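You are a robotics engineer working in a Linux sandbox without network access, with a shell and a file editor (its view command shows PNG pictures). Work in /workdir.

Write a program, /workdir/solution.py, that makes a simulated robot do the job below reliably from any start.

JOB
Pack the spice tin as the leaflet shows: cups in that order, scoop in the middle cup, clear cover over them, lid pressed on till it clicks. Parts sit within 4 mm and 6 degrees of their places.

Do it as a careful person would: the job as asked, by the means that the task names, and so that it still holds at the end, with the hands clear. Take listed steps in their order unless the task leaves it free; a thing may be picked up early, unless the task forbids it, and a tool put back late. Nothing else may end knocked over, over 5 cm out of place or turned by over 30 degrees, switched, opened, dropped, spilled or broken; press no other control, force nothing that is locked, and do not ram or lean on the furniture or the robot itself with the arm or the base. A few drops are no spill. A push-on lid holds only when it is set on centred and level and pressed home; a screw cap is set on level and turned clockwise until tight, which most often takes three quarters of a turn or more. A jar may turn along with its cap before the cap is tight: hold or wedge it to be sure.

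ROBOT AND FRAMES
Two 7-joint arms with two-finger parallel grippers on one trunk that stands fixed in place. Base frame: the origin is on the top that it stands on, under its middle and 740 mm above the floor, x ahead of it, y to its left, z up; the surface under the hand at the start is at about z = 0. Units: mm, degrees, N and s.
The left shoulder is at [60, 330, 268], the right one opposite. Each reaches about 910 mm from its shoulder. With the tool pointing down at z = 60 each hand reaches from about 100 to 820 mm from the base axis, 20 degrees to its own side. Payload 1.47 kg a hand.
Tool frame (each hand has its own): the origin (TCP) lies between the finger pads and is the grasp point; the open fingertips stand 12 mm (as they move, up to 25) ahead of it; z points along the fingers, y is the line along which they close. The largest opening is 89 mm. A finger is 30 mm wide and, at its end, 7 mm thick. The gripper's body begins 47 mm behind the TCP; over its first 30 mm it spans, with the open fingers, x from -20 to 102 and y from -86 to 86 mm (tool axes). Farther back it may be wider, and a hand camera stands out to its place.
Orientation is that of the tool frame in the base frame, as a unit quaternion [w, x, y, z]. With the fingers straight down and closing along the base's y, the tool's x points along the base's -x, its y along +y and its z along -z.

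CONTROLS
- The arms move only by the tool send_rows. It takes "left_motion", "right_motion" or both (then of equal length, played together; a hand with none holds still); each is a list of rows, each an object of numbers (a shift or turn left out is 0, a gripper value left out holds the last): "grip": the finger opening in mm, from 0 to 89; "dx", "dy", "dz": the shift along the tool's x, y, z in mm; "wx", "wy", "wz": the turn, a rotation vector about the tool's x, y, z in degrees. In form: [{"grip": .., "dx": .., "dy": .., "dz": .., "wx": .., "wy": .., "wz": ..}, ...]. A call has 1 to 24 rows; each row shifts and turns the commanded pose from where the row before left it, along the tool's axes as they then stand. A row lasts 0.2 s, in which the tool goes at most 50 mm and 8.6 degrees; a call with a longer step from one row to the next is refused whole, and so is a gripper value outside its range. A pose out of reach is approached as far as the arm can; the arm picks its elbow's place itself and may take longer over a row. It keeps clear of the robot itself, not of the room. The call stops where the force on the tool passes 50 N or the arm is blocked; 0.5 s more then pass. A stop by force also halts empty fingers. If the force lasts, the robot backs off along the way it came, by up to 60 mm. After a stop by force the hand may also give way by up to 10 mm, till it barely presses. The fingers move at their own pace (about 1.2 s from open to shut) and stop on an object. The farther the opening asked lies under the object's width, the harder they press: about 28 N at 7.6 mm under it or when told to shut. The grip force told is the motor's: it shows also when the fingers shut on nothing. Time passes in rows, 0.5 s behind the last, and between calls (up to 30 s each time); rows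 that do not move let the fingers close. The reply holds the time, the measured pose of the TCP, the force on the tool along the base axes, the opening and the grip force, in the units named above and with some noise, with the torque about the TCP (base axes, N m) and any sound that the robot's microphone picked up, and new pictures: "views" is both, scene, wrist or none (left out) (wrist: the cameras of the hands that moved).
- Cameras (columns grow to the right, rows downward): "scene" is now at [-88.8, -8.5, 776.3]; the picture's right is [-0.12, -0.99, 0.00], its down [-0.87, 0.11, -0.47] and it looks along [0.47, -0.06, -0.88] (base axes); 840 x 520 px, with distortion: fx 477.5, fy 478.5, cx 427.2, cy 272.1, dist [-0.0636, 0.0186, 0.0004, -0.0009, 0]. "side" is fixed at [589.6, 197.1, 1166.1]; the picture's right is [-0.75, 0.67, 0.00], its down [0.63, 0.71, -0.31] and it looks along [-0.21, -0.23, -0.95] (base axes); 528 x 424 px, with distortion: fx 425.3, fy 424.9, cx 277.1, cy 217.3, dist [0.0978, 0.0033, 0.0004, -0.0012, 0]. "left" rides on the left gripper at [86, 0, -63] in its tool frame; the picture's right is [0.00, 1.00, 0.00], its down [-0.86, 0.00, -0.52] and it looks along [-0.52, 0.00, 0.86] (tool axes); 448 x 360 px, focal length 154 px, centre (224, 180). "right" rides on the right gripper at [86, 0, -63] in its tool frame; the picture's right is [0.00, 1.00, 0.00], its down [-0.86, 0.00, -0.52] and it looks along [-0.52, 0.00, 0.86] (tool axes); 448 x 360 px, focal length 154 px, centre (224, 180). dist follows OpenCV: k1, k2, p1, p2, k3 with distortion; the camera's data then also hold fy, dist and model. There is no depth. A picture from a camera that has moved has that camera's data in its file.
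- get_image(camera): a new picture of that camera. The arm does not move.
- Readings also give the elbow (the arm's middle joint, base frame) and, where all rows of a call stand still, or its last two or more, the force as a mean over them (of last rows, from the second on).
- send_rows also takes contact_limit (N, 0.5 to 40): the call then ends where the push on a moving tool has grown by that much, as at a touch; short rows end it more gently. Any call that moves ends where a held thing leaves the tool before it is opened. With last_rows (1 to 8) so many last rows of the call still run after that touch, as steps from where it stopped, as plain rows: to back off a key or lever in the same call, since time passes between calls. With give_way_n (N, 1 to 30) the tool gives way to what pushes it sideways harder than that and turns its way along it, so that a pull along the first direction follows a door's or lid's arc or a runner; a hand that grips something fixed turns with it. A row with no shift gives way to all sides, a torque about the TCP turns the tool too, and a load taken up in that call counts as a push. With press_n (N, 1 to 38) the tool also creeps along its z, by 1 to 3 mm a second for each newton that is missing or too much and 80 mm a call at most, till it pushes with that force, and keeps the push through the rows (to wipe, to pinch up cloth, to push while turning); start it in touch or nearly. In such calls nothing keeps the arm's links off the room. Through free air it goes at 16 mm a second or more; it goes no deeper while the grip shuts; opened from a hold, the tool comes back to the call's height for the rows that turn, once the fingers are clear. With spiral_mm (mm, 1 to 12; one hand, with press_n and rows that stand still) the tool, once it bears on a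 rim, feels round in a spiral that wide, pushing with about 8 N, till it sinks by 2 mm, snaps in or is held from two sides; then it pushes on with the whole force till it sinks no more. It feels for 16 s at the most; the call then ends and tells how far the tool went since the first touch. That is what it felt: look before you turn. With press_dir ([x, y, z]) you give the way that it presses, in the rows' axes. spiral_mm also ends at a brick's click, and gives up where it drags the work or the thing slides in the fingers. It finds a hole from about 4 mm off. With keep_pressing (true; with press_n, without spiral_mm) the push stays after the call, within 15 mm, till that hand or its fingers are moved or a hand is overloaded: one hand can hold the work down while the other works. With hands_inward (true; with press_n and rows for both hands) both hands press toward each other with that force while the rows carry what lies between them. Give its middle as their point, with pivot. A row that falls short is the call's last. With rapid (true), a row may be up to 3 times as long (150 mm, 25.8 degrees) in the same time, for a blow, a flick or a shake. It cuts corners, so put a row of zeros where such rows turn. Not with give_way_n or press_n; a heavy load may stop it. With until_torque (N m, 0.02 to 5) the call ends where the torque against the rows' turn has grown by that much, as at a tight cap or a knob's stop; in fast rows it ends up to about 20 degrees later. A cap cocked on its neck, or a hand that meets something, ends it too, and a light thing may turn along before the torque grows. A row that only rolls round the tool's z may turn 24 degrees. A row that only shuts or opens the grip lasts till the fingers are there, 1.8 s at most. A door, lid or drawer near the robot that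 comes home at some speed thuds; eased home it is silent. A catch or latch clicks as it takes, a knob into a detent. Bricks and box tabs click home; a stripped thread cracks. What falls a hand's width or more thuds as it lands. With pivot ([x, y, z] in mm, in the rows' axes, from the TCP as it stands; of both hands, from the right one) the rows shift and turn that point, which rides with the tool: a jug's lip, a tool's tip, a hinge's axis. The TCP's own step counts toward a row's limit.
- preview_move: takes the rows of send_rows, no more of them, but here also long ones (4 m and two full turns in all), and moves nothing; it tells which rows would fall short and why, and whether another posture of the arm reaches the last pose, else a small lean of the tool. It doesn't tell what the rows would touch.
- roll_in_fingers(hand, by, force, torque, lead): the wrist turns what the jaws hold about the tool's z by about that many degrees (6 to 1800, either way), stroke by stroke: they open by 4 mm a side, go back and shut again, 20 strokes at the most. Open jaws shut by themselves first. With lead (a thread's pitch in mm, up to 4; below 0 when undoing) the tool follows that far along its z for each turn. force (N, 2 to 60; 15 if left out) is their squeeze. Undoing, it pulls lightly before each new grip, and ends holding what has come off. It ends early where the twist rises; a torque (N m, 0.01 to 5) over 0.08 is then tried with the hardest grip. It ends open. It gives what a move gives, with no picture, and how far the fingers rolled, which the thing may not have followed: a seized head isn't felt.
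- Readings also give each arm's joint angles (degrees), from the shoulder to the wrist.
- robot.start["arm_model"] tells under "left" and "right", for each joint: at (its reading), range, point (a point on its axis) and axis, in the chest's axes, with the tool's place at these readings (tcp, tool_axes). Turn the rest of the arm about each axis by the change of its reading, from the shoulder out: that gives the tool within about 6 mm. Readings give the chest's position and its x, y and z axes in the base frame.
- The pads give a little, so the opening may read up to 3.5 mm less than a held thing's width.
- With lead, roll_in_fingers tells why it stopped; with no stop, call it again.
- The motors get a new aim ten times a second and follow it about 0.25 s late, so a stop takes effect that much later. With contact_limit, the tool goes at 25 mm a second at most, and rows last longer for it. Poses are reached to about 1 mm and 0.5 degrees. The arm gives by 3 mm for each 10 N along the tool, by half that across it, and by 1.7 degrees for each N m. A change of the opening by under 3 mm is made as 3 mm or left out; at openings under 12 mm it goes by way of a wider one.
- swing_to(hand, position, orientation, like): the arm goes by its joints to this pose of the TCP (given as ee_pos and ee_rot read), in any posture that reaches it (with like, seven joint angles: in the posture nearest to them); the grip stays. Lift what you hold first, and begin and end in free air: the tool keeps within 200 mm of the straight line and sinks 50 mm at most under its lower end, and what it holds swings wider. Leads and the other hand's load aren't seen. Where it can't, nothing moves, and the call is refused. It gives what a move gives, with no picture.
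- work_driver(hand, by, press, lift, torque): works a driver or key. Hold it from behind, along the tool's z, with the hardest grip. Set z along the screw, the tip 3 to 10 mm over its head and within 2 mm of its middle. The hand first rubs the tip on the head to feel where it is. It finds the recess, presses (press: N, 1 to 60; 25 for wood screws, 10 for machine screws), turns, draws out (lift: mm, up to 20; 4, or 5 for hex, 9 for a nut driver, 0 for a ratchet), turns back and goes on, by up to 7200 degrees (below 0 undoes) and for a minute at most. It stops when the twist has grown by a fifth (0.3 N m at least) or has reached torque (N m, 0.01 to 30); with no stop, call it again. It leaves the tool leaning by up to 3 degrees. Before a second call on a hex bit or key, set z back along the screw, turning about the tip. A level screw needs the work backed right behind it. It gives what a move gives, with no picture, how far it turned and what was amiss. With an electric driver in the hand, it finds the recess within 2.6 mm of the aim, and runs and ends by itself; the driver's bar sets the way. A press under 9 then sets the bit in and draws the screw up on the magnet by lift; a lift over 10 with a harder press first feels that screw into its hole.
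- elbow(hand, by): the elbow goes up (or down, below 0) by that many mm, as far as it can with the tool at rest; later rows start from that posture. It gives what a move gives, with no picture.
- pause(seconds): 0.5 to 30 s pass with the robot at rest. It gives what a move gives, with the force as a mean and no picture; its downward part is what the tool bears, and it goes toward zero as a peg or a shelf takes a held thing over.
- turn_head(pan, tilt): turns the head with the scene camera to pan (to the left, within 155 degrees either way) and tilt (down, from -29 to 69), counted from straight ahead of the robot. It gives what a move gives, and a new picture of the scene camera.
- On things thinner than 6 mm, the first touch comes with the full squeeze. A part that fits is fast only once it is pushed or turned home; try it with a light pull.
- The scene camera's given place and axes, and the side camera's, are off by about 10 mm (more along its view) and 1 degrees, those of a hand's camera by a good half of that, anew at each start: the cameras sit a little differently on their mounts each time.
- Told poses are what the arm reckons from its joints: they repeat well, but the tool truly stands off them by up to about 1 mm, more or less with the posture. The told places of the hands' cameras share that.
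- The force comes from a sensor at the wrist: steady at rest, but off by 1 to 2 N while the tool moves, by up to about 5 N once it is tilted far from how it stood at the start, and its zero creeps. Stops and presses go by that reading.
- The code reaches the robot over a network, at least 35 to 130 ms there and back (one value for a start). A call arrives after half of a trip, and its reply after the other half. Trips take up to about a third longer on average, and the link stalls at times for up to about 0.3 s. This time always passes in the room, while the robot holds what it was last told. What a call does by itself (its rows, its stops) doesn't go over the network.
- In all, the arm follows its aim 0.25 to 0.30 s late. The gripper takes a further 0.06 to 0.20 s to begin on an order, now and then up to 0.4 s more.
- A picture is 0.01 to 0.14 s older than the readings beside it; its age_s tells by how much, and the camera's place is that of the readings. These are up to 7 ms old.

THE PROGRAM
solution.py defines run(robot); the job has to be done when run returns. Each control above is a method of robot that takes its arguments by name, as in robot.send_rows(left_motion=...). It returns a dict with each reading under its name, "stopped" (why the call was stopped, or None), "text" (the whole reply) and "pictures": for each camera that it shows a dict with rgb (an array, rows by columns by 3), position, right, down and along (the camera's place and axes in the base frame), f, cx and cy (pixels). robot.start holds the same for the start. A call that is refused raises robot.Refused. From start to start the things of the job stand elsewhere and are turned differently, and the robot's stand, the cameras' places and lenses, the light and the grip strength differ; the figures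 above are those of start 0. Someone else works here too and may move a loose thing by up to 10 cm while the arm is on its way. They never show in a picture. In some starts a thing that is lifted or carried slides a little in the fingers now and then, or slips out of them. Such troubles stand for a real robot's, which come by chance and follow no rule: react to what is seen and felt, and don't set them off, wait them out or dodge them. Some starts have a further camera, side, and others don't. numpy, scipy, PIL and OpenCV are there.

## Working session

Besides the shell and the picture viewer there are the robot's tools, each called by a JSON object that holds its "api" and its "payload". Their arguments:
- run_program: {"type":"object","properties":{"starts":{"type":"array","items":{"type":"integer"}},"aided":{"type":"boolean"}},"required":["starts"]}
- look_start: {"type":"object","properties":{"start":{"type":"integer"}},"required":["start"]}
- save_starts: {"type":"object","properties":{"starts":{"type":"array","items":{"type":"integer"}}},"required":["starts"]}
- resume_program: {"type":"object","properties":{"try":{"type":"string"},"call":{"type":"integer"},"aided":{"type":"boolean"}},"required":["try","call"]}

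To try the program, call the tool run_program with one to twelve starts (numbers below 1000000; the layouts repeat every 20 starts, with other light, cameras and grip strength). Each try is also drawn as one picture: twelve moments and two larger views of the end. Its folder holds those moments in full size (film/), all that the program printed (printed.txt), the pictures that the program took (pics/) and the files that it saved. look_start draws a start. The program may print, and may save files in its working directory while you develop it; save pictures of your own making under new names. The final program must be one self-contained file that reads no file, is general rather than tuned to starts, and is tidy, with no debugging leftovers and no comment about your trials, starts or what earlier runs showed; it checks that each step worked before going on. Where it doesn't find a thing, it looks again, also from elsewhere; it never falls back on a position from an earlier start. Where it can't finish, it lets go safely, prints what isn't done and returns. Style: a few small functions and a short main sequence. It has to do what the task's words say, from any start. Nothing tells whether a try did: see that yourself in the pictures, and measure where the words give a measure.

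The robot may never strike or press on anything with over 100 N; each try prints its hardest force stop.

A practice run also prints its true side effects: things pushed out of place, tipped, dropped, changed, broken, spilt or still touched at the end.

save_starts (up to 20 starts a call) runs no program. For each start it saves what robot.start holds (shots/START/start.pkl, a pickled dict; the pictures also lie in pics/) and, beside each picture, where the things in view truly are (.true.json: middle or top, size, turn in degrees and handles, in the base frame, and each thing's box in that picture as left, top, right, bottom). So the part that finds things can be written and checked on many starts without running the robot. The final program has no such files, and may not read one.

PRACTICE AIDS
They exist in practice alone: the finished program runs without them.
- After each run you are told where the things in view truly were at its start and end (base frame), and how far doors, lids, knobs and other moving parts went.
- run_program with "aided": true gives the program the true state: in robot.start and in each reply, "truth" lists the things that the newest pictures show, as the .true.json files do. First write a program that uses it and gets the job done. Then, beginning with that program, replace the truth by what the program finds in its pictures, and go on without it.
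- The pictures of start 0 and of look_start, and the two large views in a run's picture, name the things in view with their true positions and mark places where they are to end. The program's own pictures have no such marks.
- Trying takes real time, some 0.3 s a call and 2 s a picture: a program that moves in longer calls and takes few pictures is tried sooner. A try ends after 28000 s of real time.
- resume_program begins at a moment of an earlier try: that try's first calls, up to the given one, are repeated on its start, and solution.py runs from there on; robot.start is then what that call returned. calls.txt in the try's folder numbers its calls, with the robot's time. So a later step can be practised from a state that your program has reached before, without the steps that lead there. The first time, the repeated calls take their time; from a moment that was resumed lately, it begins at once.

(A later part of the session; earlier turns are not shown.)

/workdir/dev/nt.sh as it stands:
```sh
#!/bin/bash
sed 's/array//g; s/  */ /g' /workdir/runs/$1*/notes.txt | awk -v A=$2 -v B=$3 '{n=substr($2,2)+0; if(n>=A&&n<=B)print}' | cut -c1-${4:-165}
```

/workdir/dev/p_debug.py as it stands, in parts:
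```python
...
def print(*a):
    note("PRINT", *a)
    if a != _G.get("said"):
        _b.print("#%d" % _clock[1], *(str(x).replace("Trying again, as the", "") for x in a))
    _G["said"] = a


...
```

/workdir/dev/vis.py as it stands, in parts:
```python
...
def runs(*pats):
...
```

{"api": "run_program", "payload": {"starts": [101,102,103,105,106,107,108,109,110,111,112,113], "aided": true}}

```text
start 101: the program ran to its end; ended at 504 s after 410 calls; force stops 0; side effects: none; picture: runs/055_start101/film.png
truly, at the start (base frame, mm): round spice tin middle [374.0, 82.0, 24.0], turned -78.0 degrees; turmeric cup middle [249.0, -82.0, 20.0], turned -117.0 degrees; chilli powder cup middle [312.0, 287.0, 20.0], turned -72.0 degrees; mustard seed cup middle [212.0, 90.0, 20.0], turned 42.0 degrees; urad dal cup middle [470.0, 318.0, 20.0], turned 80.0 degrees; cumin seed cup middle [412.0, -80.0, 20.0], turned 163.0 degrees; fennel seed cup middle [119.0, 184.0, 20.0], turned 42.0 degrees; red lentil cup middle [205.0, 364.0, 20.0], turned -72.0 degrees; brass spice scoop middle [269.0, -170.0, 6.0], turned 148.0 degrees; clear inner cover middle [408.0, 606.0, 8.0], turned -21.0 degrees; spice tin lid middle [497.0, -353.0, 24.0], turned -130.0 degrees; leaflet middle [645.0, 98.0, 133.0], turned -89.0 degrees
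truly, at the end (base frame, mm): round spice tin middle [373.0, 80.0, 24.0], turned -78.0 degrees; turmeric cup middle [373.0, 79.0, 24.0], turned -116.0 degrees; chilli powder cup middle [430.0, 79.0, 24.0], turned -130.0 degrees; mustard seed cup middle [401.0, 129.0, 24.0], turned 60.0 degrees; urad dal cup middle [344.0, 129.0, 24.0], turned 80.0 degrees; cumin seed cup middle [315.0, 80.0, 24.0], turned 162.0 degrees; fennel seed cup middle [342.0, 31.0, 24.0], turned 41.0 degrees; red lentil cup middle [401.0, 31.0, 24.0], turned -72.0 degrees; brass spice scoop middle [373.0, 79.0, 36.0], turned -90.0 degrees; clear inner cover middle [372.0, 81.0, 52.0], turned -20.0 degrees; spice tin lid middle [373.0, 80.0, 63.0], turned -131.0 degrees
#410 GOOD len 1.1, fen 2.4, cum 0.5, ura 0.8, mus 1.1, chi 1.1, tur 1.0, sco 1.0 +0deg, cov 1.4, lid 0.0 turn 0
END t 504 cpu 13.8

start 102: the program ran to its end; ended at 466 s after 386 calls; force stops 0; side effects: none; picture: runs/055_start102/film.png
truly, at the start (base frame, mm): round spice tin middle [340.0, 200.0, 24.0], turned -90.0 degrees; turmeric cup middle [477.0, 6.0, 20.0], turned -129.0 degrees; chilli powder cup middle [142.0, 497.0, 20.0], turned 6.0 degrees; mustard seed cup middle [308.0, 58.0, 20.0], turned 173.0 degrees; urad dal cup middle [223.0, 359.0, 20.0], turned -26.0 degrees; cumin seed cup middle [495.0, 153.0, 20.0], turned 86.0 degrees; fennel seed cup middle [388.0, 428.0, 20.0], turned -58.0 degrees; red lentil cup middle [504.0, 497.0, 20.0], turned 1.0 degrees; brass spice scoop middle [378.0, -23.0, 6.0], turned 101.0 degrees; clear inner cover middle [448.0, 675.0, 8.0], turned -160.0 degrees; spice tin lid middle [376.0, -274.0, 24.0], turned -51.0 degrees; leaflet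 middle [655.0, 217.0, 133.0], turned -91.0 degrees
truly, at the end (base frame, mm): round spice tin middle [340.0, 200.0, 24.0], turned -90.0 degrees; turmeric cup middle [341.0, 200.0, 24.0], turned -128.0 degrees; chilli powder cup middle [398.0, 200.0, 24.0], turned 5.0 degrees; mustard seed cup middle [368.0, 249.0, 24.0], turned 168.0 degrees; urad dal cup middle [311.0, 248.0, 24.0], turned -26.0 degrees; cumin seed cup middle [283.0, 200.0, 24.0], turned 54.0 degrees; fennel seed cup middle [312.0, 152.0, 24.0], turned -59.0 degrees; red lentil cup middle [369.0, 151.0, 24.0], turned 1.0 degrees; brass spice scoop middle [294.0, 181.0, 39.0], turned -59.0 degrees; clear inner cover middle [448.0, 675.0, 8.0], turned -160.0 degrees; spice tin lid middle [376.0, -274.0, 24.0], turned -51.0 degrees
#327 Trying again, as no hand gets a grip on it.
#378 Giving up, as the scoop does not get to its place. Not packed: scoop, cover, lid.
#386 BAD len 0.8, fen 1.9, cum 0.5, ura 1.8, mus 1.1, chi 0.5, tur 1.0, sco 49.8 +31deg, cov 487.1 z-44, lid 475.4 z-40 turn 0
END t 466 cpu 23.8

start 103: the program ran to its end; ended at 498 s after 375 calls; force stops 0; side effects: none; picture: runs/055_start103/film.png
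truly, at the start (base frame, mm): round spice tin middle [267.0, 1.0, 24.0], turned 91.0 degrees; turmeric cup middle [437.0, 104.0, 20.0], turned 26.0 degrees; chilli powder cup middle [477.0, 330.0, 20.0], turned -57.0 degrees; mustard seed cup middle [465.0, 1.0, 20.0], turned 49.0 degrees; urad dal cup middle [276.0, 298.0, 20.0], turned 17.0 degrees; cumin seed cup middle [221.0, 200.0, 20.0], turned 121.0 degrees; fennel seed cup middle [394.0, 238.0, 20.0], turned 31.0 degrees; red lentil cup middle [228.0, 397.0, 20.0], turned -50.0 degrees; brass spice scoop middle [133.0, -117.0, 6.0], turned 118.0 degrees; clear inner cover middle [450.0, 519.0, 8.0], turned 41.0 degrees; spice tin lid middle [366.0, -328.0, 24.0], turned -164.0 degrees; leaflet middle [641.0, 54.0, 133.0], turned -93.0 degrees
truly, at the end (base frame, mm): round spice tin middle [264.0, -1.0, 24.0], turned 91.0 degrees; turmeric cup middle [264.0, -2.0, 24.0], turned 28.0 degrees; chilli powder cup middle [322.0, -1.0, 24.0], turned -116.0 degrees; mustard seed cup middle [293.0, 49.0, 24.0], turned 49.0 degrees; urad dal cup middle [236.0, 49.0, 24.0], turned 17.0 degrees; cumin seed cup middle [206.0, -1.0, 24.0], turned 122.0 degrees; fennel seed cup middle [235.0, -52.0, 24.0], turned 32.0 degrees; red lentil cup middle [293.0, -50.0, 24.0], turned -95.0 degrees; brass spice scoop middle [265.0, -3.0, 36.0], turned -90.0 degrees; clear inner cover middle [265.0, 0.0, 52.0], turned 41.0 degrees; spice tin lid middle [264.0, -1.0, 63.0], turned -164.0 degrees
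#375 GOOD len 0.8, fen 1.2, cum 0.5, ura 0.8, mus 0.3, chi 0.5, tur 1.0, sco 2.2 +0deg, cov 1.4, lid 0.0 turn 0
END t 498 cpu 13.6

start 105: the program ran to its end; ended at 571 s after 427 calls; force stops 0; side effects: none; picture: runs/055_start105/film.png
truly, at the start (base frame, mm): round spice tin middle [332.0, 115.0, 24.0], turned -99.0 degrees; turmeric cup middle [123.0, 83.0, 20.0], turned -82.0 degrees; chilli powder cup middle [280.0, 335.0, 20.0], turned 100.0 degrees; mustard seed cup middle [304.0, -94.0, 20.0], turned -94.0 degrees; urad dal cup middle [136.0, 174.0, 20.0], turned 162.0 degrees; cumin seed cup middle [386.0, -117.0, 20.0], turned -75.0 degrees; fennel seed cup middle [487.0, 159.0, 20.0], turned -118.0 degrees; red lentil cup middle [435.0, 288.0, 20.0], turned 153.0 degrees; brass spice scoop middle [242.0, -162.0, 6.0], turned 129.0 degrees; clear inner cover middle [349.0, 544.0, 8.0], turned -64.0 degrees; spice tin lid middle [292.0, -314.0, 24.0], turned -10.0 degrees; leaflet middle [648.0, 134.0, 133.0], turned -90.0 degrees
truly, at the end (base frame, mm): round spice tin middle [330.0, 113.0, 24.0], turned -99.0 degrees; turmeric cup middle [331.0, 111.0, 24.0], turned -40.0 degrees; chilli powder cup middle [388.0, 112.0, 24.0], turned 41.0 degrees; mustard seed cup middle [360.0, 164.0, 24.0], turned -95.0 degrees; urad dal cup middle [302.0, 163.0, 24.0], turned 89.0 degrees; cumin seed cup middle [273.0, 113.0, 24.0], turned -78.0 degrees; fennel seed cup middle [301.0, 63.0, 24.0], turned -119.0 degrees; red lentil cup middle [359.0, 63.0, 24.0], turned 168.0 degrees; brass spice scoop middle [331.0, 112.0, 36.0], turned -93.0 degrees; clear inner cover middle [330.0, 114.0, 52.0], turned -62.0 degrees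; spice tin lid middle [330.0, 113.0, 63.0], turned -10.0 degrees
nudged [1.8 0.8] -2
nudged [0.7 2. ] 3
#427 GOOD len 0.3, fen 0.3, cum 0.5, ura 0.8, mus 1.7, chi 1.1, tur 2.2, sco 1.4 -3deg, cov 1.0, lid 0.0 turn 0
END t 570 cpu 14.4

start 106: the program ran to its end; ended at 521 s after 411 calls; force stops 0; side effects: none; picture: runs/055_start106/film.png
truly, at the start (base frame, mm): round spice tin middle [384.0, 35.0, 24.0], turned 16.0 degrees; turmeric cup middle [172.0, -38.0, 20.0], turned -26.0 degrees; chilli powder cup middle [277.0, 492.0, 20.0], turned 30.0 degrees; mustard seed cup middle [230.0, 66.0, 20.0], turned -177.0 degrees; urad dal cup middle [456.0, 318.0, 20.0], turned -64.0 degrees; cumin seed cup middle [272.0, -153.0, 20.0], turned 140.0 degrees; fennel seed cup middle [362.0, 360.0, 20.0], turned 24.0 degrees; red lentil cup middle [162.0, 279.0, 20.0], turned -82.0 degrees; brass spice scoop middle [156.0, -255.0, 6.0], turned 64.0 degrees; clear inner cover middle [494.0, 565.0, 8.0], turned -160.0 degrees; spice tin lid middle [492.0, -286.0, 24.0], turned 163.0 degrees; leaflet middle [633.0, 116.0, 133.0], turned -88.0 degrees
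truly, at the end (base frame, mm): round spice tin middle [382.0, 33.0, 24.0], turned 16.0 degrees; turmeric cup middle [382.0, 34.0, 24.0], turned -21.0 degrees; chilli powder cup middle [438.0, 33.0, 24.0], turned -76.0 degrees; mustard seed cup middle [411.0, 82.0, 24.0], turned -145.0 degrees; urad dal cup middle [353.0, 81.0, 24.0], turned -63.0 degrees; cumin seed cup middle [326.0, 33.0, 24.0], turned 140.0 degrees; fennel seed cup middle [353.0, -15.0, 24.0], turned 24.0 degrees; red lentil cup middle [412.0, -18.0, 24.0], turned -82.0 degrees; brass spice scoop middle [383.0, 36.0, 36.0], turned -88.0 degrees; clear inner cover middle [383.0, 35.0, 52.0], turned -159.0 degrees; spice tin lid middle [382.0, 33.0, 63.0], turned 162.0 degrees
nudged [ 0.5 -1.2] 6
#411 GOOD len 1.7, fen 1.8, cum 1.5, ura 1.8, mus 0.8, chi 1.5, tur 1.0, sco 3.2 +2deg, cov 2.2, lid 0.0 turn 0
END t 521 cpu 13.8

start 107: the program ran to its end; ended at 643 s after 508 calls; force stops 0; side effects: none; picture: runs/055_start107/film.png
truly, at the start (base frame, mm): round spice tin middle [332.0, 82.0, 24.0], turned -85.0 degrees; turmeric cup middle [484.0, 45.0, 20.0], turned -36.0 degrees; chilli powder cup middle [228.0, 226.0, 20.0], turned -82.0 degrees; mustard seed cup middle [182.0, -212.0, 20.0], turned -144.0 degrees; urad dal cup middle [169.0, 6.0, 20.0], turned -93.0 degrees; cumin seed cup middle [389.0, -81.0, 20.0], turned 159.0 degrees; fennel seed cup middle [454.0, 325.0, 20.0], turned 77.0 degrees; red lentil cup middle [275.0, 381.0, 20.0], turned -37.0 degrees; brass spice scoop middle [250.0, -235.0, 6.0], turned -84.0 degrees; clear inner cover middle [476.0, 504.0, 8.0], turned 145.0 degrees; spice tin lid middle [507.0, -319.0, 24.0],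 turned 77.0 degrees; leaflet middle [639.0, 100.0, 133.0], turned -90.0 degrees
truly, at the end (base frame, mm): round spice tin middle [331.0, 81.0, 24.0], turned -86.0 degrees; turmeric cup middle [330.0, 81.0, 24.0], turned -38.0 degrees; chilli powder cup middle [387.0, 81.0, 24.0], turned -83.0 degrees; mustard seed cup middle [360.0, 131.0, 24.0], turned -146.0 degrees; urad dal cup middle [302.0, 130.0, 24.0], turned -91.0 degrees; cumin seed cup middle [275.0, 82.0, 24.0], turned 156.0 degrees; fennel seed cup middle [303.0, 32.0, 24.0], turned 78.0 degrees; red lentil cup middle [361.0, 31.0, 24.0], turned -37.0 degrees; brass spice scoop middle [332.0, 81.0, 36.0], turned -90.0 degrees; clear inner cover middle [332.0, 81.0, 52.0], turned 146.0 degrees; spice tin lid middle [331.0, 81.0, 63.0], turned 77.0 degrees
#259  chilli has left the fingers.
#290  chilli has been moved.
#508 GOOD len 1.3, fen 1.1, cum 1.8, ura 0.8, mus 0.3, chi 1.5, tur 1.0, sco 1.0 +0deg, cov 1.0, lid 0.0 turn 0
END t 643 cpu 18.9

start 108: the program ran to its end; ended at 634 s after 505 calls; force stops 0; side effects: none; picture: runs/055_start108/film.png
truly, at the start (base frame, mm): round spice tin middle [211.0, 93.0, 24.0], turned 1.0 degrees; turmeric cup middle [443.0, -119.0, 20.0], turned 75.0 degrees; chilli powder cup middle [59.0, 213.0, 20.0], turned -155.0 degrees; mustard seed cup middle [375.0, 20.0, 20.0], turned -144.0 degrees; urad dal cup middle [487.0, 299.0, 20.0], turned 155.0 degrees; cumin seed cup middle [382.0, 126.0, 20.0], turned 136.0 degrees; fennel seed cup middle [312.0, 283.0, 20.0], turned 168.0 degrees; red lentil cup middle [150.0, 456.0, 20.0], turned 11.0 degrees; brass spice scoop middle [182.0, -152.0, 6.0], turned -25.0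 degrees; clear inner cover middle [521.0, 454.0, 8.0], turned 83.0 degrees; spice tin lid middle [420.0, -326.0, 24.0], turned 146.0 degrees; leaflet middle [646.0, 80.0, 133.0], turned -89.0 degrees
truly, at the end (base frame, mm): round spice tin middle [210.0, 91.0, 24.0], turned 1.0 degrees; turmeric cup middle [209.0, 90.0, 24.0], turned 75.0 degrees; chilli powder cup middle [266.0, 90.0, 24.0], turned -140.0 degrees; mustard seed cup middle [239.0, 140.0, 24.0], turned -148.0 degrees; urad dal cup middle [183.0, 140.0, 24.0], turned 154.0 degrees; cumin seed cup middle [154.0, 91.0, 24.0], turned 134.0 degrees; fennel seed cup middle [182.0, 41.0, 24.0], turned 165.0 degrees; red lentil cup middle [239.0, 40.0, 24.0], turned 12.0 degrees; brass spice scoop middle [211.0, 90.0, 36.0], turned -90.0 degrees; clear inner cover middle [211.0, 91.0, 52.0], turned 88.0 degrees; spice tin lid middle [210.0, 91.0, 63.0], turned 142.0 degrees
nudged [-1.1 -1.7] -1
#353  cover has left the fingers.
#414  lid does not click; the cover may ride on the rim.
#436  cover is no longer there.
#505 GOOD len 1.2, fen 0.8, cum 1.5, ura 1.9, mus 0.8, chi 1.8, tur 1.4, sco 1.4 +0deg, cov 1.0, lid 0.0 turn 0
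END t 634 cpu 15.3

start 109: the program ran to its end; ended at 598 s after 474 calls; force stops 0; side effects: none; picture: runs/055_start109/film.png
truly, at the start (base frame, mm): round spice tin middle [340.0, 50.0, 24.0], turned -90.0 degrees; turmeric cup middle [426.0, 199.0, 20.0], turned -13.0 degrees; chilli powder cup middle [197.0, 453.0, 20.0], turned -116.0 degrees; mustard seed cup middle [425.0, -161.0, 20.0], turned -137.0 degrees; urad dal cup middle [103.0, 76.0, 20.0], turned -132.0 degrees; cumin seed cup middle [189.0, -30.0, 20.0], turned -137.0 degrees; fennel seed cup middle [287.0, -124.0, 20.0], turned 17.0 degrees; red lentil cup middle [234.0, 193.0, 20.0], turned 153.0 degrees; brass spice scoop middle [414.0, -81.0, 6.0], turned 126.0 degrees; clear inner cover middle [461.0, 408.0, 8.0], turned -151.0 degrees; spice tin lid middle [400.0, -348.0, 24.0], turned -80.0 degrees; leaflet middle [639.0, 52.0, 133.0], turned -89.0 degrees
truly, at the end (base frame, mm): round spice tin middle [339.0, 48.0, 24.0], turned -90.0 degrees; turmeric cup middle [338.0, 48.0, 24.0], turned -12.0 degrees; chilli powder cup middle [395.0, 48.0, 24.0], turned 160.0 degrees; mustard seed cup middle [368.0, 98.0, 24.0], turned -142.0 degrees; urad dal cup middle [310.0, 97.0, 24.0], turned 169.0 degrees; cumin seed cup middle [282.0, 47.0, 24.0], turned -137.0 degrees; fennel seed cup middle [310.0, -2.0, 24.0], turned 16.0 degrees; red lentil cup middle [366.0, -1.0, 24.0], turned -162.0 degrees; brass spice scoop middle [340.0, 46.0, 36.0], turned -91.0 degrees; clear inner cover middle [339.0, 49.0, 52.0], turned -151.0 degrees; spice tin lid middle [339.0, 48.0, 63.0], turned -80.0 degrees
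#248  chilli has left the fingers.
#474 GOOD len 1.9, fen 0.3, cum 1.1, ura 0.8, mus 0.3, chi 1.5, tur 1.0, sco 2.2 -1deg, cov 1.0, lid 0.0 turn 0
END t 598 cpu 19.5

start 110: the program ran to its end; ended at 1220 s after 1266 calls; force stops 0; side effects: none; picture: runs/055_start110/film.png
truly, at the start (base frame, mm): round spice tin middle [324.0, -58.0, 24.0], turned -82.0 degrees; turmeric cup middle [133.0, -131.0, 20.0], turned -154.0 degrees; chilli powder cup middle [147.0, -34.0, 20.0], turned 49.0 degrees; mustard seed cup middle [273.0, -307.0, 20.0], turned 43.0 degrees; urad dal cup middle [85.0, 83.0, 20.0], turned -4.0 degrees; cumin seed cup middle [407.0, -260.0, 20.0], turned 173.0 degrees; fennel seed cup middle [237.0, 180.0, 20.0], turned 48.0 degrees; red lentil cup middle [23.0, 213.0, 20.0], turned 49.0 degrees; brass spice scoop middle [165.0, -316.0, 6.0], turned 160.0 degrees; clear inner cover middle [342.0, 384.0, 8.0], turned -129.0 degrees; spice tin lid middle [407.0, -525.0, 24.0], turned -140.0 degrees; leaflet middle [573.0, -63.0, 133.0], turned -93.0 degrees
truly, at the end (base frame, mm): round spice tin middle [324.0, -58.0, 24.0], turned -82.0 degrees; turmeric cup middle [133.0, -131.0, 20.0], turned -154.0 degrees; chilli powder cup middle [147.0, -34.0, 20.0], turned 49.0 degrees; mustard seed cup middle [273.0, -307.0, 20.0], turned 43.0 degrees; urad dal cup middle [85.0, 83.0, 20.0], turned -4.0 degrees; cumin seed cup middle [267.0, -59.0, 24.0], turned -142.0 degrees; fennel seed cup middle [295.0, -107.0, 24.0], turned 49.0 degrees; red lentil cup middle [352.0, -109.0, 24.0], turned 49.0 degrees; brass spice scoop middle [165.0, -316.0, 6.0], turned 160.0 degrees; clear inner cover middle [342.0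, 384.0, 8.0], turned -129.0 degrees; spice tin lid middle [407.0, -525.0, 24.0], turned -140.0 degrees
#291  urad is nowhere to be seen.
#294 Trying again, as no hand gets there to look.
#398  urad is nowhere to be seen.
#401 Trying again, as no hand gets there to look.
#505  urad is nowhere to be seen.
#508 Trying again, as no hand gets there to look.
#612  urad is nowhere to be seen.
#615 Trying again, as no hand gets there to look.
#719  urad is nowhere to be seen.
#722 Trying again, as no hand gets there to look.
#826  urad is nowhere to be seen.
#829 Trying again, as no hand gets there to look.
#933  urad is nowhere to be seen.
#936 Trying again, as no hand gets there to look.
#1040  urad is nowhere to be seen.
#1043 Trying again, as no hand gets there to look.
#1147  urad is nowhere to be seen.
#1150 Trying again, as no hand gets there to look.
#1254  urad is nowhere to be seen.
#1257 Trying again, as no hand gets there to look.
#1260 Giving up, as the urad does not get to its place. Not packed: urad, mustard, chilli, turmeric, scoop, cover, lid.
#1266 BAD len 1.4, fen 0.8, cum 1.1, ura 229.2 z-4, mus 309.3 z-4, chi 235.7 z-4, tur 204.5 z-4, sco 303.1 z-30 -110deg, cov 442.4 z-44, lid 474.3 z-40 turn 0
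END t 1220 cpu 56.9

start 111: the program ran to its end; ended at 577 s after 431 calls; force stops 0; side effects: none; picture: runs/055_start111/film.png
truly, at the start (base frame, mm): round spice tin middle [289.0, 55.0, 24.0], turned -87.0 degrees; turmeric cup middle [126.0, -86.0, 20.0], turned 67.0 degrees; chilli powder cup middle [135.0, 123.0, 20.0], turned 114.0 degrees; mustard seed cup middle [190.0, -209.0, 20.0], turned -155.0 degrees; urad dal cup middle [44.0, 193.0, 20.0], turned -83.0 degrees; cumin seed cup middle [262.0, -364.0, 20.0], turned -59.0 degrees; fennel seed cup middle [443.0, 200.0, 20.0], turned -105.0 degrees; red lentil cup middle [264.0, 328.0, 20.0], turned -153.0 degrees; brass spice scoop middle [310.0, -83.0, 6.0], turned -78.0 degrees; clear inner cover middle [377.0, 470.0, 8.0], turned 0.0 degrees; spice tin lid middle [508.0, -295.0, 24.0], turned -100.0 degrees; leaflet middle [603.0, 76.0, 133.0], turned -90.0 degrees
truly, at the end (base frame, mm): round spice tin middle [287.0, 53.0, 24.0], turned -87.0 degrees; turmeric cup middle [287.0, 53.0, 24.0], turned 66.0 degrees; chilli powder cup middle [344.0, 52.0, 24.0], turned 114.0 degrees; mustard seed cup middle [316.0, 104.0, 24.0], turned -155.0 degrees; urad dal cup middle [259.0, 103.0, 24.0], turned -87.0 degrees; cumin seed cup middle [230.0, 53.0, 24.0], turned -57.0 degrees; fennel seed cup middle [258.0, 5.0, 24.0], turned -105.0 degrees; red lentil cup middle [317.0, 3.0, 24.0], turned -153.0 degrees; brass spice scoop middle [287.0, 54.0, 36.0], turned -90.0 degrees; clear inner cover middle [288.0, 53.0, 52.0], turned 0.0 degrees; spice tin lid middle [287.0, 53.0, 63.0], turned -100.0 degrees
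#431 GOOD len 1.3, fen 1.8, cum 0.5, ura 0.8, mus 1.2, chi 1.1, tur 0.0, sco 1.0 +0deg, cov 1.0, lid 0.0 turn 0
END t 577 cpu 17.4

start 112: the program ran to its end; ended at 523 s after 417 calls; force stops 0; side effects: none; picture: runs/055_start112/film.png
truly, at the start (base frame, mm): round spice tin middle [339.0, 8.0, 24.0], turned -86.0 degrees; turmeric cup middle [177.0, 69.0, 20.0], turned -70.0 degrees; chilli powder cup middle [368.0, 231.0, 20.0], turned -123.0 degrees; mustard seed cup middle [168.0, -43.0, 20.0], turned 91.0 degrees; urad dal cup middle [333.0, 343.0, 20.0], turned -147.0 degrees; cumin seed cup middle [383.0, -157.0, 20.0], turned -12.0 degrees; fennel seed cup middle [216.0, 181.0, 20.0], turned -121.0 degrees; red lentil cup middle [247.0, 265.0, 20.0], turned 91.0 degrees; brass spice scoop middle [248.0, -274.0, 6.0], turned 121.0 degrees; clear inner cover middle [402.0, 518.0, 8.0], turned 106.0 degrees; spice tin lid middle [396.0, -364.0, 24.0], turned 93.0 degrees; leaflet middle [653.0, -38.0, 133.0], turned -89.0 degrees
truly, at the end (base frame, mm): round spice tin middle [337.0, 7.0, 24.0], turned -86.0 degrees; turmeric cup middle [337.0, 6.0, 24.0], turned -69.0 degrees; chilli powder cup middle [395.0, 7.0, 24.0], turned -168.0 degrees; mustard seed cup middle [367.0, 58.0, 24.0], turned 88.0 degrees; urad dal cup middle [310.0, 56.0, 24.0], turned -147.0 degrees; cumin seed cup middle [281.0, 6.0, 24.0], turned -11.0 degrees; fennel seed cup middle [309.0, -42.0, 24.0], turned -118.0 degrees; red lentil cup middle [366.0, -45.0, 24.0], turned 76.0 degrees; brass spice scoop middle [336.0, 7.0, 36.0], turned -91.0 degrees; clear inner cover middle [337.0, 7.0, 52.0], turned 107.0 degrees; spice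 tin lid middle [337.0, 7.0, 63.0], turned 93.0 degrees
#417 GOOD len 2.2, fen 1.1, cum 1.8, ura 1.9, mus 1.7, chi 0.5, tur 1.0, sco 1.0 -1deg, cov 0.0, lid 0.0 turn 0
END t 522 cpu 13.7

start 113: the program ran to its end; ended at 638 s after 508 calls; force stops 0; side effects: none; picture: runs/055_start113/film.png
truly, at the start (base frame, mm): round spice tin middle [387.0, 59.0, 24.0], turned 13.0 degrees; turmeric cup middle [128.0, 26.0, 20.0], turned 133.0 degrees; chilli powder cup middle [283.0, 305.0, 20.0], turned -82.0 degrees; mustard seed cup middle [425.0, -256.0, 20.0], turned 22.0 degrees; urad dal cup middle [119.0, 241.0, 20.0], turned 163.0 degrees; cumin seed cup middle [113.0, -172.0, 20.0], turned -161.0 degrees; fennel seed cup middle [490.0, 273.0, 20.0], turned 152.0 degrees; red lentil cup middle [209.0, 136.0, 20.0], turned 120.0 degrees; brass spice scoop middle [189.0, -170.0, 6.0], turned 25.0 degrees; clear inner cover middle [380.0, 501.0, 8.0], turned -126.0 degrees; spice tin lid middle [352.0, -471.0, 24.0], turned -98.0 degrees; leaflet middle [646.0, -25.0, 133.0], turned -88.0 degrees
truly, at the end (base frame, mm): round spice tin middle [385.0, 58.0, 24.0], turned 13.0 degrees; turmeric cup middle [386.0, 59.0, 24.0], turned 134.0 degrees; chilli powder cup middle [443.0, 57.0, 24.0], turned -142.0 degrees; mustard seed cup middle [414.0, 108.0, 24.0], turned 22.0 degrees; urad dal cup middle [357.0, 108.0, 24.0], turned 145.0 degrees; cumin seed cup middle [328.0, 57.0, 24.0], turned -159.0 degrees; fennel seed cup middle [355.0, 9.0, 24.0], turned 157.0 degrees; red lentil cup middle [413.0, 9.0, 24.0], turned -180.0 degrees; brass spice scoop middle [383.0, 58.0, 36.0], turned -91.0 degrees; clear inner cover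 middle [385.0, 59.0, 52.0], turned -126.0 degrees; spice tin lid middle [385.0, 58.0, 63.0], turned -93.0 degrees
#351  scoop has left the fingers.
#361  scoop is no longer there.
#468  lid has left the fingers.
#508 GOOD len 1.1, fen 1.5, cum 1.1, ura 0.8, mus 0.3, chi 1.1, tur 1.4, sco 2.0 -1deg, cov 1.0, lid 0.0 turn 0
END t 638 cpu 23.9
```

```bash
cd /workdir; dev/nt.sh 055_start102 290 330 170; echo; dev/nt.sh 055_start110 55 62 200;  dev/nt.sh 055_start110 150 215 170
```

```text
 351.8 #290 follow right [377.6 -31.5 137.3 -75. 0. ] miss [0.3 0.4 0.3] 88.8
 351.8 #291 sight scoop True [377.2 -31.7 0. 100. ] err [-2.5 0.1 0. -1. ] tilt 0
 351.8 #292 PLAN scoop right 19.6 [375.7 -22.8 32.3 -80. 0. ] [339.7 200.4 90.3 90. 0. ] packs
 353.6 #294 follow right [375.7 -22.8 110. -80. 0. ] miss [0. 0. 0.5] 35.6
 353.6 #295 sight scoop True [377.9 -31.9 0. 101.2] err [-1.8 -0. 0. 0.2] tilt 0
 355.1 #296 follow right [376.2 -23.1 75. -78.8 0. ] miss [-0.3 -0. -0.2] 35.6
 355.1 #297 sight scoop True [377.9 -32.1 0. 101.2] err [-1.9 -0.2 0. 0.2] tilt 0
 356.5 #298 follow right [376.1 -23.2 75. -78.8 0. ] miss [-0.2 0. -0.2] 35.6
 359.2 #299 follow right [376.1 -23.2 32.3 -78.8 0. ] miss [-0. -0.3 0.3] 35.6
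 360.6 #300 grip 7.6 19.7
 362.3 #301 follow right [376.1 -23.2 90.3 -78.8 0. ] miss [0.6 0.1 0.9] 19.7
 369.5 #304 follow right [339.7 200.4 90.3 90. 0. ] miss [-0.1 0.2 -0.6] 19.7
 370.5 #306 tin tin (([-0.1, -0.7, 0. , 0. ]), ([ 0.4, -1.2, 0. , 0. ])) 0
 371.7 #307 follow right [340. 199.1 90.3 90. 0. ] miss [-0.1 -0.6 0.2] 19.7
 371.7 #308 tin tin (([-0.3, -0.5, 0. , 0. ]), ([-0.2, 0.1, 0. , 0. ])) 0
 375.1 #309 follow right [340.1 199.1 63.8 90. 0. ] miss [0.2 0.8 0.5] 19.7
 375.1 #309 lower scoop 31.2 31.73 [0.1, 0.1, 0.3] [-0.02, 0.02, -0.01]
 376.1 #310 grip 22.3 22.7
 379.0 #312 follow right [340.3 199.9 110. 89.8 -0.1] miss [-0.2 -0.2 0. ] 22.7
 380.3 #313 follow right [340.3 199.9 150. 89.8 -0.1] miss [ 0.4 -0.5 0. ] 22.7
 387.7 #316 follow right [ 250. -620. 380. -90. 0.] miss [ 1.1 0.2 -0.7] 22.7
 388.8 #317 follow right [ 250. -620. 380. -90. 0.] miss [ 0. -0.2 0.3] 22.7
 393.5 #319 swung right [-54.9, -24.6, -1.3, 115.8, -0.5, 88.5, 33.9]
 400.9 #322 follow right [340. 207.8 137.3 89.8 0. ] miss [ 0.1 0. -1. ] 87.5
 402.5 #324 tin tin (([-0.4, -0.5, 0. , 0. ]), ([-0.1, 0.1, 0. , 0. ])) 0
 402.5 #324 FALLEN scoop True [287.3 187.1 27.7 -68.2] [289.4 188.7 30. -59. ] 12
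 402.5 #324 sight scoop True [287.3 187.1 27.7 -68.2] err [-2.1 -1.6 -2.3 -9.2] tilt 12 off place [-52.6 -20.7 -2.3 21.8]
 410.6 #326 follow right [287.3 187.1 137.3 89.8 0. ] miss [-0.4 0.4 0.1] 87.5
 410.6 #327 tin tin (([-0.6, 0. , 0. , 0. ]), ([-0.2, 0.5, 0. , 0. ])) 0
 410.6 #327 sight scoop True [288. 187.9 27.7 -63.3] err [-1.4 -0.8 -2.3 -4.3] tilt 12 off place [-51.8 -20.1 -2.3 26.7]
 410.6 #327 PRINT Trying again, as no hand gets a grip on it.
 413.1 #329 grip 97.5 87.5
 414.1 #330 follow right [287. 187.6 137.3 89.9 0. ] miss [0. 0. 0.] 87.5

 74.8 #57 follow left [300. 560. 292.3 89.8 0. ] miss [-0.4 -0.9 0.1] 88.9
 78.2 #60 follow left [330. 300. 292.3 89.8 0. ] miss [-0.8 -0.2 -0.1] 88.9
 191.2 #150 tin tin (([ 0.2, -1.7, 0. , 0. ]), ([0.5, 0.4, 0. , 0. ])) 0
 191.2 #150 held fennel (([-0.6, -2.2, 0.3, 0. ]), ([ 0.4, -1.4, 0. , 0. ])) 0
 195.9 #151 follow left [ 294.3 -109.1 67. 60. 0. ] miss [-0.7 0.3 -0.7] 55.6
 195.9 #151 lower fennel 14 13.3 [-0.3, 0.1, -0.3] [-0.01, -0.04, 0.0]
 196.9 #152 grip 62.6 62.3
 199.7 #154 follow left [ 293.6 -108.8 110. 60.1 0.4] miss [-0.4 -0.3 0.7] 62.3
 201.0 #156 follow left [ 295.5 -109.5 137.3 60.1 0. ] miss [ 0.3 0. -0.1] 87.5
 201.0 #157 tin tin (([ 0. , -1.7, 0. , 0. ]), ([-0.2, 0. , 0. , 0. ])) 0
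 201.0 #157 sight fennel True [ 295. -108.7 4. 0. ] err [-0. -1.7 0. 0. ] tilt 0 off place [-0.3 0.8 0. 0. ]
 202.2 #158 follow left [ 295.5 -109.5 150. 60.1 0. ] miss [-0.3 -0.7 0.5] 87.5
 207.1 #160 follow left [250. 620. 380. 90. 0.] miss [ 3. 2. -2.2] 87.5
 209.8 #162 follow left [250. 620. 380. 90. 0.] miss [-0.3 0.2 -0.4] 87.5
 212.3 #164 swung left [-55.1, -24.5, -1.3, 115.7, -0.4, 88.7, 33.7]
 215.7 #166 follow right [ 408.2 -263.6 137.3 -90. 0. ] miss [ 0.5 0.5 -0.6] 88.9
 215.7 #167 sight cumin True [ 409.1 -262. 0. 0. ] err [ 2.1 -2. 0. 0. ] tilt 0
 215.7 #168 PLAN cumin right 55.5 [ 409.1 -262. 53.7 -45. 0. ] [266.5 -59.7 111.7 -0. 0. ] packs
 218.4 #170 follow right [ 409.1 -262. 113.7 -45. 0. ] miss [-0.1 -1.1 -0.5] 70.7
 218.4 #171 sight cumin True [ 409.1 -261.9 0. 0. ] err [ 2.1 -1.9 0. 0. ] tilt 0
 219.7 #172 follow right [ 409.1 -261.9 78.7 -45. 0. ] miss [ 0.1 -0.2 0.7] 70.7
 219.7 #173 sight cumin True [ 409.1 -261.9 0. 0. ] err [ 2.1 -1.9 0. 0. ] tilt 0
 220.9 #174 follow right [ 409.1 -261.9 78.7 -45. 0. ] miss [ 0. -0.2 -0.4] 70.7
 222.9 #175 follow right [ 409.1 -261.9 53.7 -45. 0. ] miss [-0.2 0.8 -0.6] 70.7
 224.1 #176 grip 43.5 55.6
 225.7 #177 follow right [ 409.1 -261.9 111.7 -45. 0. ] miss [0.5 0.1 0.4] 55.6
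 229.3 #179 follow right [266.5 -59.7 111.7 -0. 0. ] miss [0.9 0.6 0. ] 55.6
 229.3 #180 tin tin (([ 1.5, -1.7, 0. , 0. ]), ([1.5, 0. , 0. , 0. ])) 0
 229.3 #180 held cumin (([ 2.4, -0.8, 0.3, 0. ]), ([-0.6, -1.1, 0. , 0. ])) 0
 230.4 #181 follow right [268.1 -59. 111.7 -0. 0. ] miss [-1. -0.1 -0.4] 55.6
 230.4 #182 tin tin (([ 2. , -1.7, 0. , 0. ]), ([0.4, 0. , 0. , 0. ])) 0
 230.4 #182 held cumin (([ 2. , -1.4, -0.1, 0. ]), ([-0.6, -1.2, 0. , 0. ])) 0
 235.2 #183 follow right [268.3 -58.7 67.4 -0. 0. ] miss [ 0.6 -0.6 0. ] 55.6
 235.2 #183 lower cumin 14 14.0 [-0.3, -0.1, -0.4] [0.02, -0.05, 0.0]
 236.4 #184 grip 62.6 62.3
 239.2 #186 follow right [268.9 -59.4 110. 0.3 0.5] miss [-1. 0.5 0.2] 62.3
 240.4 #188 follow right [268.5 -59.7 137.3 0.3 0. ] miss [ 0. -0.1 -0.1] 87.5
 240.4 #189 tin tin (([ 1. , -1.7, 0. , 0. ]), ([-1., 0., 0., 0.])) 0
 240.4 #189 sight cumin True [268.5 -60.3 4. 0. ] err [ 1.5 -1.3 0. 0. ] tilt 0 off place [ 1. -0.6 0. 0. ]
 241.6 #190 follow right [268.5 -59.7 150. 0.3 0. ] miss [-0.1 0. -0.2] 87.5
 245.9 #192 follow right [ 250. -620. 380. -90. 0.] miss [-0.6 -0.2 0.5] 87.5
 246.9 #193 follow right [ 250. -620. 380. -90. 0.] miss [0.5 0.6 0.3] 87.5
 248.9 #195 swung right [-53.6, -24.6, -2.4, 115.9, -1.0, 88.6, 34.1]
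 251.3 #200 follow left [300. 560. 292.3 90. 0. ] miss [ 0.5 -0.5 -0.6] 87.5
 253.9 #203 follow left [330. 300. 292.3 90. 0. ] miss [-1.1 0.1 1.9] 87.5
 256.5 #206 follow left [280. 60. 292.3 60. 0. ] miss [-0.2 0.1 -0. ] 87.5
 258.4 #209 follow left [280. -60. 292.3 60. 0. ] miss [0.4 0.2 0.2] 87.5
 263.0 #212 follow left [250. 620. 380. 90. 0.] miss [-0.9 -0.1 1.8] 87.5
 264.0 #213 follow left [250. 620. 380. 90. 0.] miss [ 0.1 0.5 -0.3] 87.5
 266.2 #215 swung left [-53.8, -24.4, -2.2, 115.6, -1.0, 88.8, 34.0]
```

```bash
cd /workdir; grep -E "SEARCH|sight urad|PRINT" runs/055_start110/notes.txt | head -14 | cut -c1-200; cd dev; cat logs.py; python logs.py 055_start102 1 4 297 306 308 324
```

```text
  12.6 #8 SEARCH {'tin': 3}
  98.6 #78 SEARCH {'lentil': 9, 'fennel': 8, 'cumin': 5, 'urad': 8, 'mustard': 5, 'chilli': 5, 'turmeric': 7, 'scoop': 1, 'cover': 0, 'lid': 8}
 271.7 #221 SEARCH {'urad': 601}
 273.9 #224 sight urad False [ 374 -444    0    0] err [ 289. -527.    0.    0.] tilt 0
 303.2 #256 SEARCH {'urad': 643}
 306.0 #259 sight urad False [ 454 -444    0    0] err [ 369. -527.    0.    0.] tilt 0
 335.8 #291 SEARCH {'urad': 634}
 335.8 #291 PRINT Trying again, as the urad is nowhere to be seen.
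 338.8 #294 PRINT Trying again, as no hand gets there to look.
 368.8 #328 SEARCH {'urad': 641}
 371.5 #331 sight urad False [ 450 -444    0    0] err [ 365. -527.    0.    0.] tilt 0
 401.2 #363 SEARCH {'urad': 599}
 403.5 #366 sight urad False [ 378 -440    0    0] err [ 293. -523.    0.    0.] tilt 0
 432.7 #398 SEARCH {'urad': 628}
import pickle,glob,cv2,numpy as np,sys
def load(run):
    f=glob.glob(f'/workdir/runs/{run}*/log.pkl')[0] if not run.endswith('.pkl') else run
    L=pickle.load(open(f,'rb'))
    for e in L: e['pic']['rgb']=cv2.imdecode(np.frombuffer(e['pic'].pop('png'),np.uint8),1)
    return L
def mont(ims,cols,out,sc=1,labels=None):
    ims=[cv2.resize(np.ascontiguousarray(i),None,fx=sc,fy=sc,interpolation=cv2.INTER_CUBIC if sc>=1 else cv2.INTER_AREA) for i in ims]
    if labels:
        for i,l in zip(ims,labels): cv2.putText(i,l,(3,14),0,0.45,(0,255,255),1)
    H=max(i.shape[0] for i in ims);W=max(i.shape[1] for i in ims)
    ims=[cv2.copyMakeBorder(i,0,H-i.shape[0],0,W-i.shape[1],0) for i in ims]
    while len(ims)%cols: ims.append(ims[0]*0)
    cv2.imwrite(out,np.vstack([np.hstack(ims[i:i+cols]) for i in range(0,len(ims),cols)]))
if __name__=='__main__':
    # logs.py run scale cols call,call,...|tagprefix
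    L=load(sys.argv[1])
    if len(sys.argv)==2: print([(e['call'],e['tag'],e['cam'][0]) for e in L]); sys.exit()
    sel=sys.argv[4].split(',')
    E=[e for e in L if str(e['call']) in sel or any(not s.isdigit() and e['tag'].startswith(s) for s in sel)]
    mont([e['pic']['rgb'][::-1,::-1,::-1] if e['cam']!='scene' else e['pic']['rgb'][:,:,::-1] for e in E],int(sys.argv[3]),'/workdir/view/a.png',float(sys.argv[2]),['%d %s'%(e['call'],e['tag']) for e in E])
```

View /workdir/view/a.png

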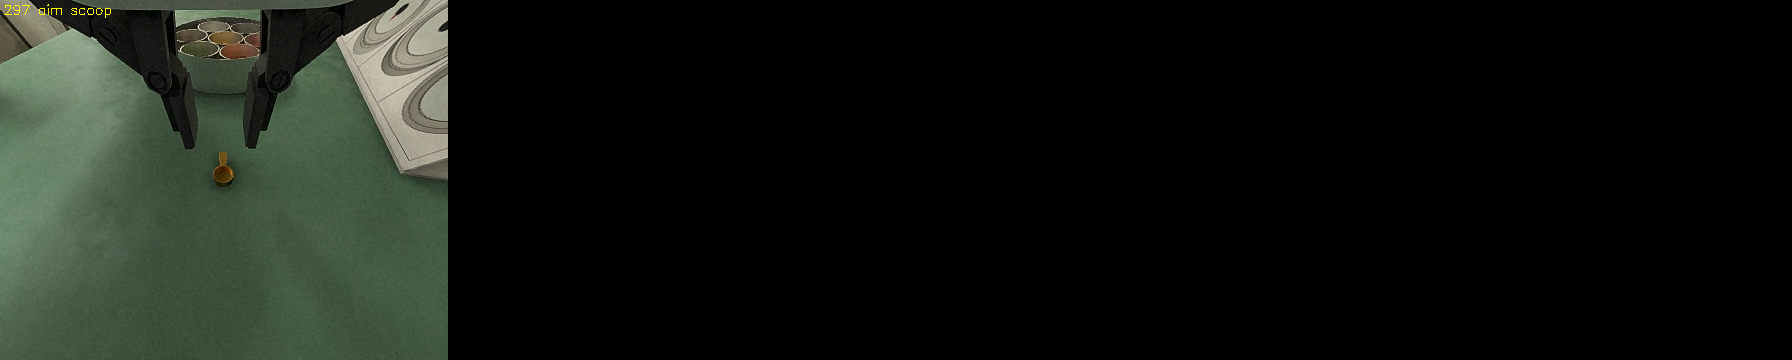

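```bash
cd /workdir/dev; python logs.py 055_start102 1 3 306,308,324; python - <<'EOF'
from vis import *
for b,L in runs('055_start102'):
    for e in L:
        if 300<e['call']<330: print(e['call'],e['tag'],e['T']['scoop']['centre'],e['T']['scoop']['yaw'],e['T']['scoop'].get('tilt'),e['T']['scoop']['foot_top_z'], 'brass spice scoop' in e['truth'], e['T']['turmeric']['centre'])
EOF
```

```text
306 align [336.0, 201.0, 62.0] -109.0 3 [56.0, 68.0] True [341.0, 200.0, 24.0]
308 align [337.0, 199.0, 63.0] -108.0 3 [57.0, 69.0] True [341.0, 200.0, 24.0]
324 find scoop [294.0, 181.0, 39.0] -59.0 12 [30.0, 49.0] True [341.0, 200.0, 24.0]
327 find scoop [294.0, 181.0, 39.0] -59.0 12 [30.0, 49.0] True [341.0, 200.0, 24.0]
```

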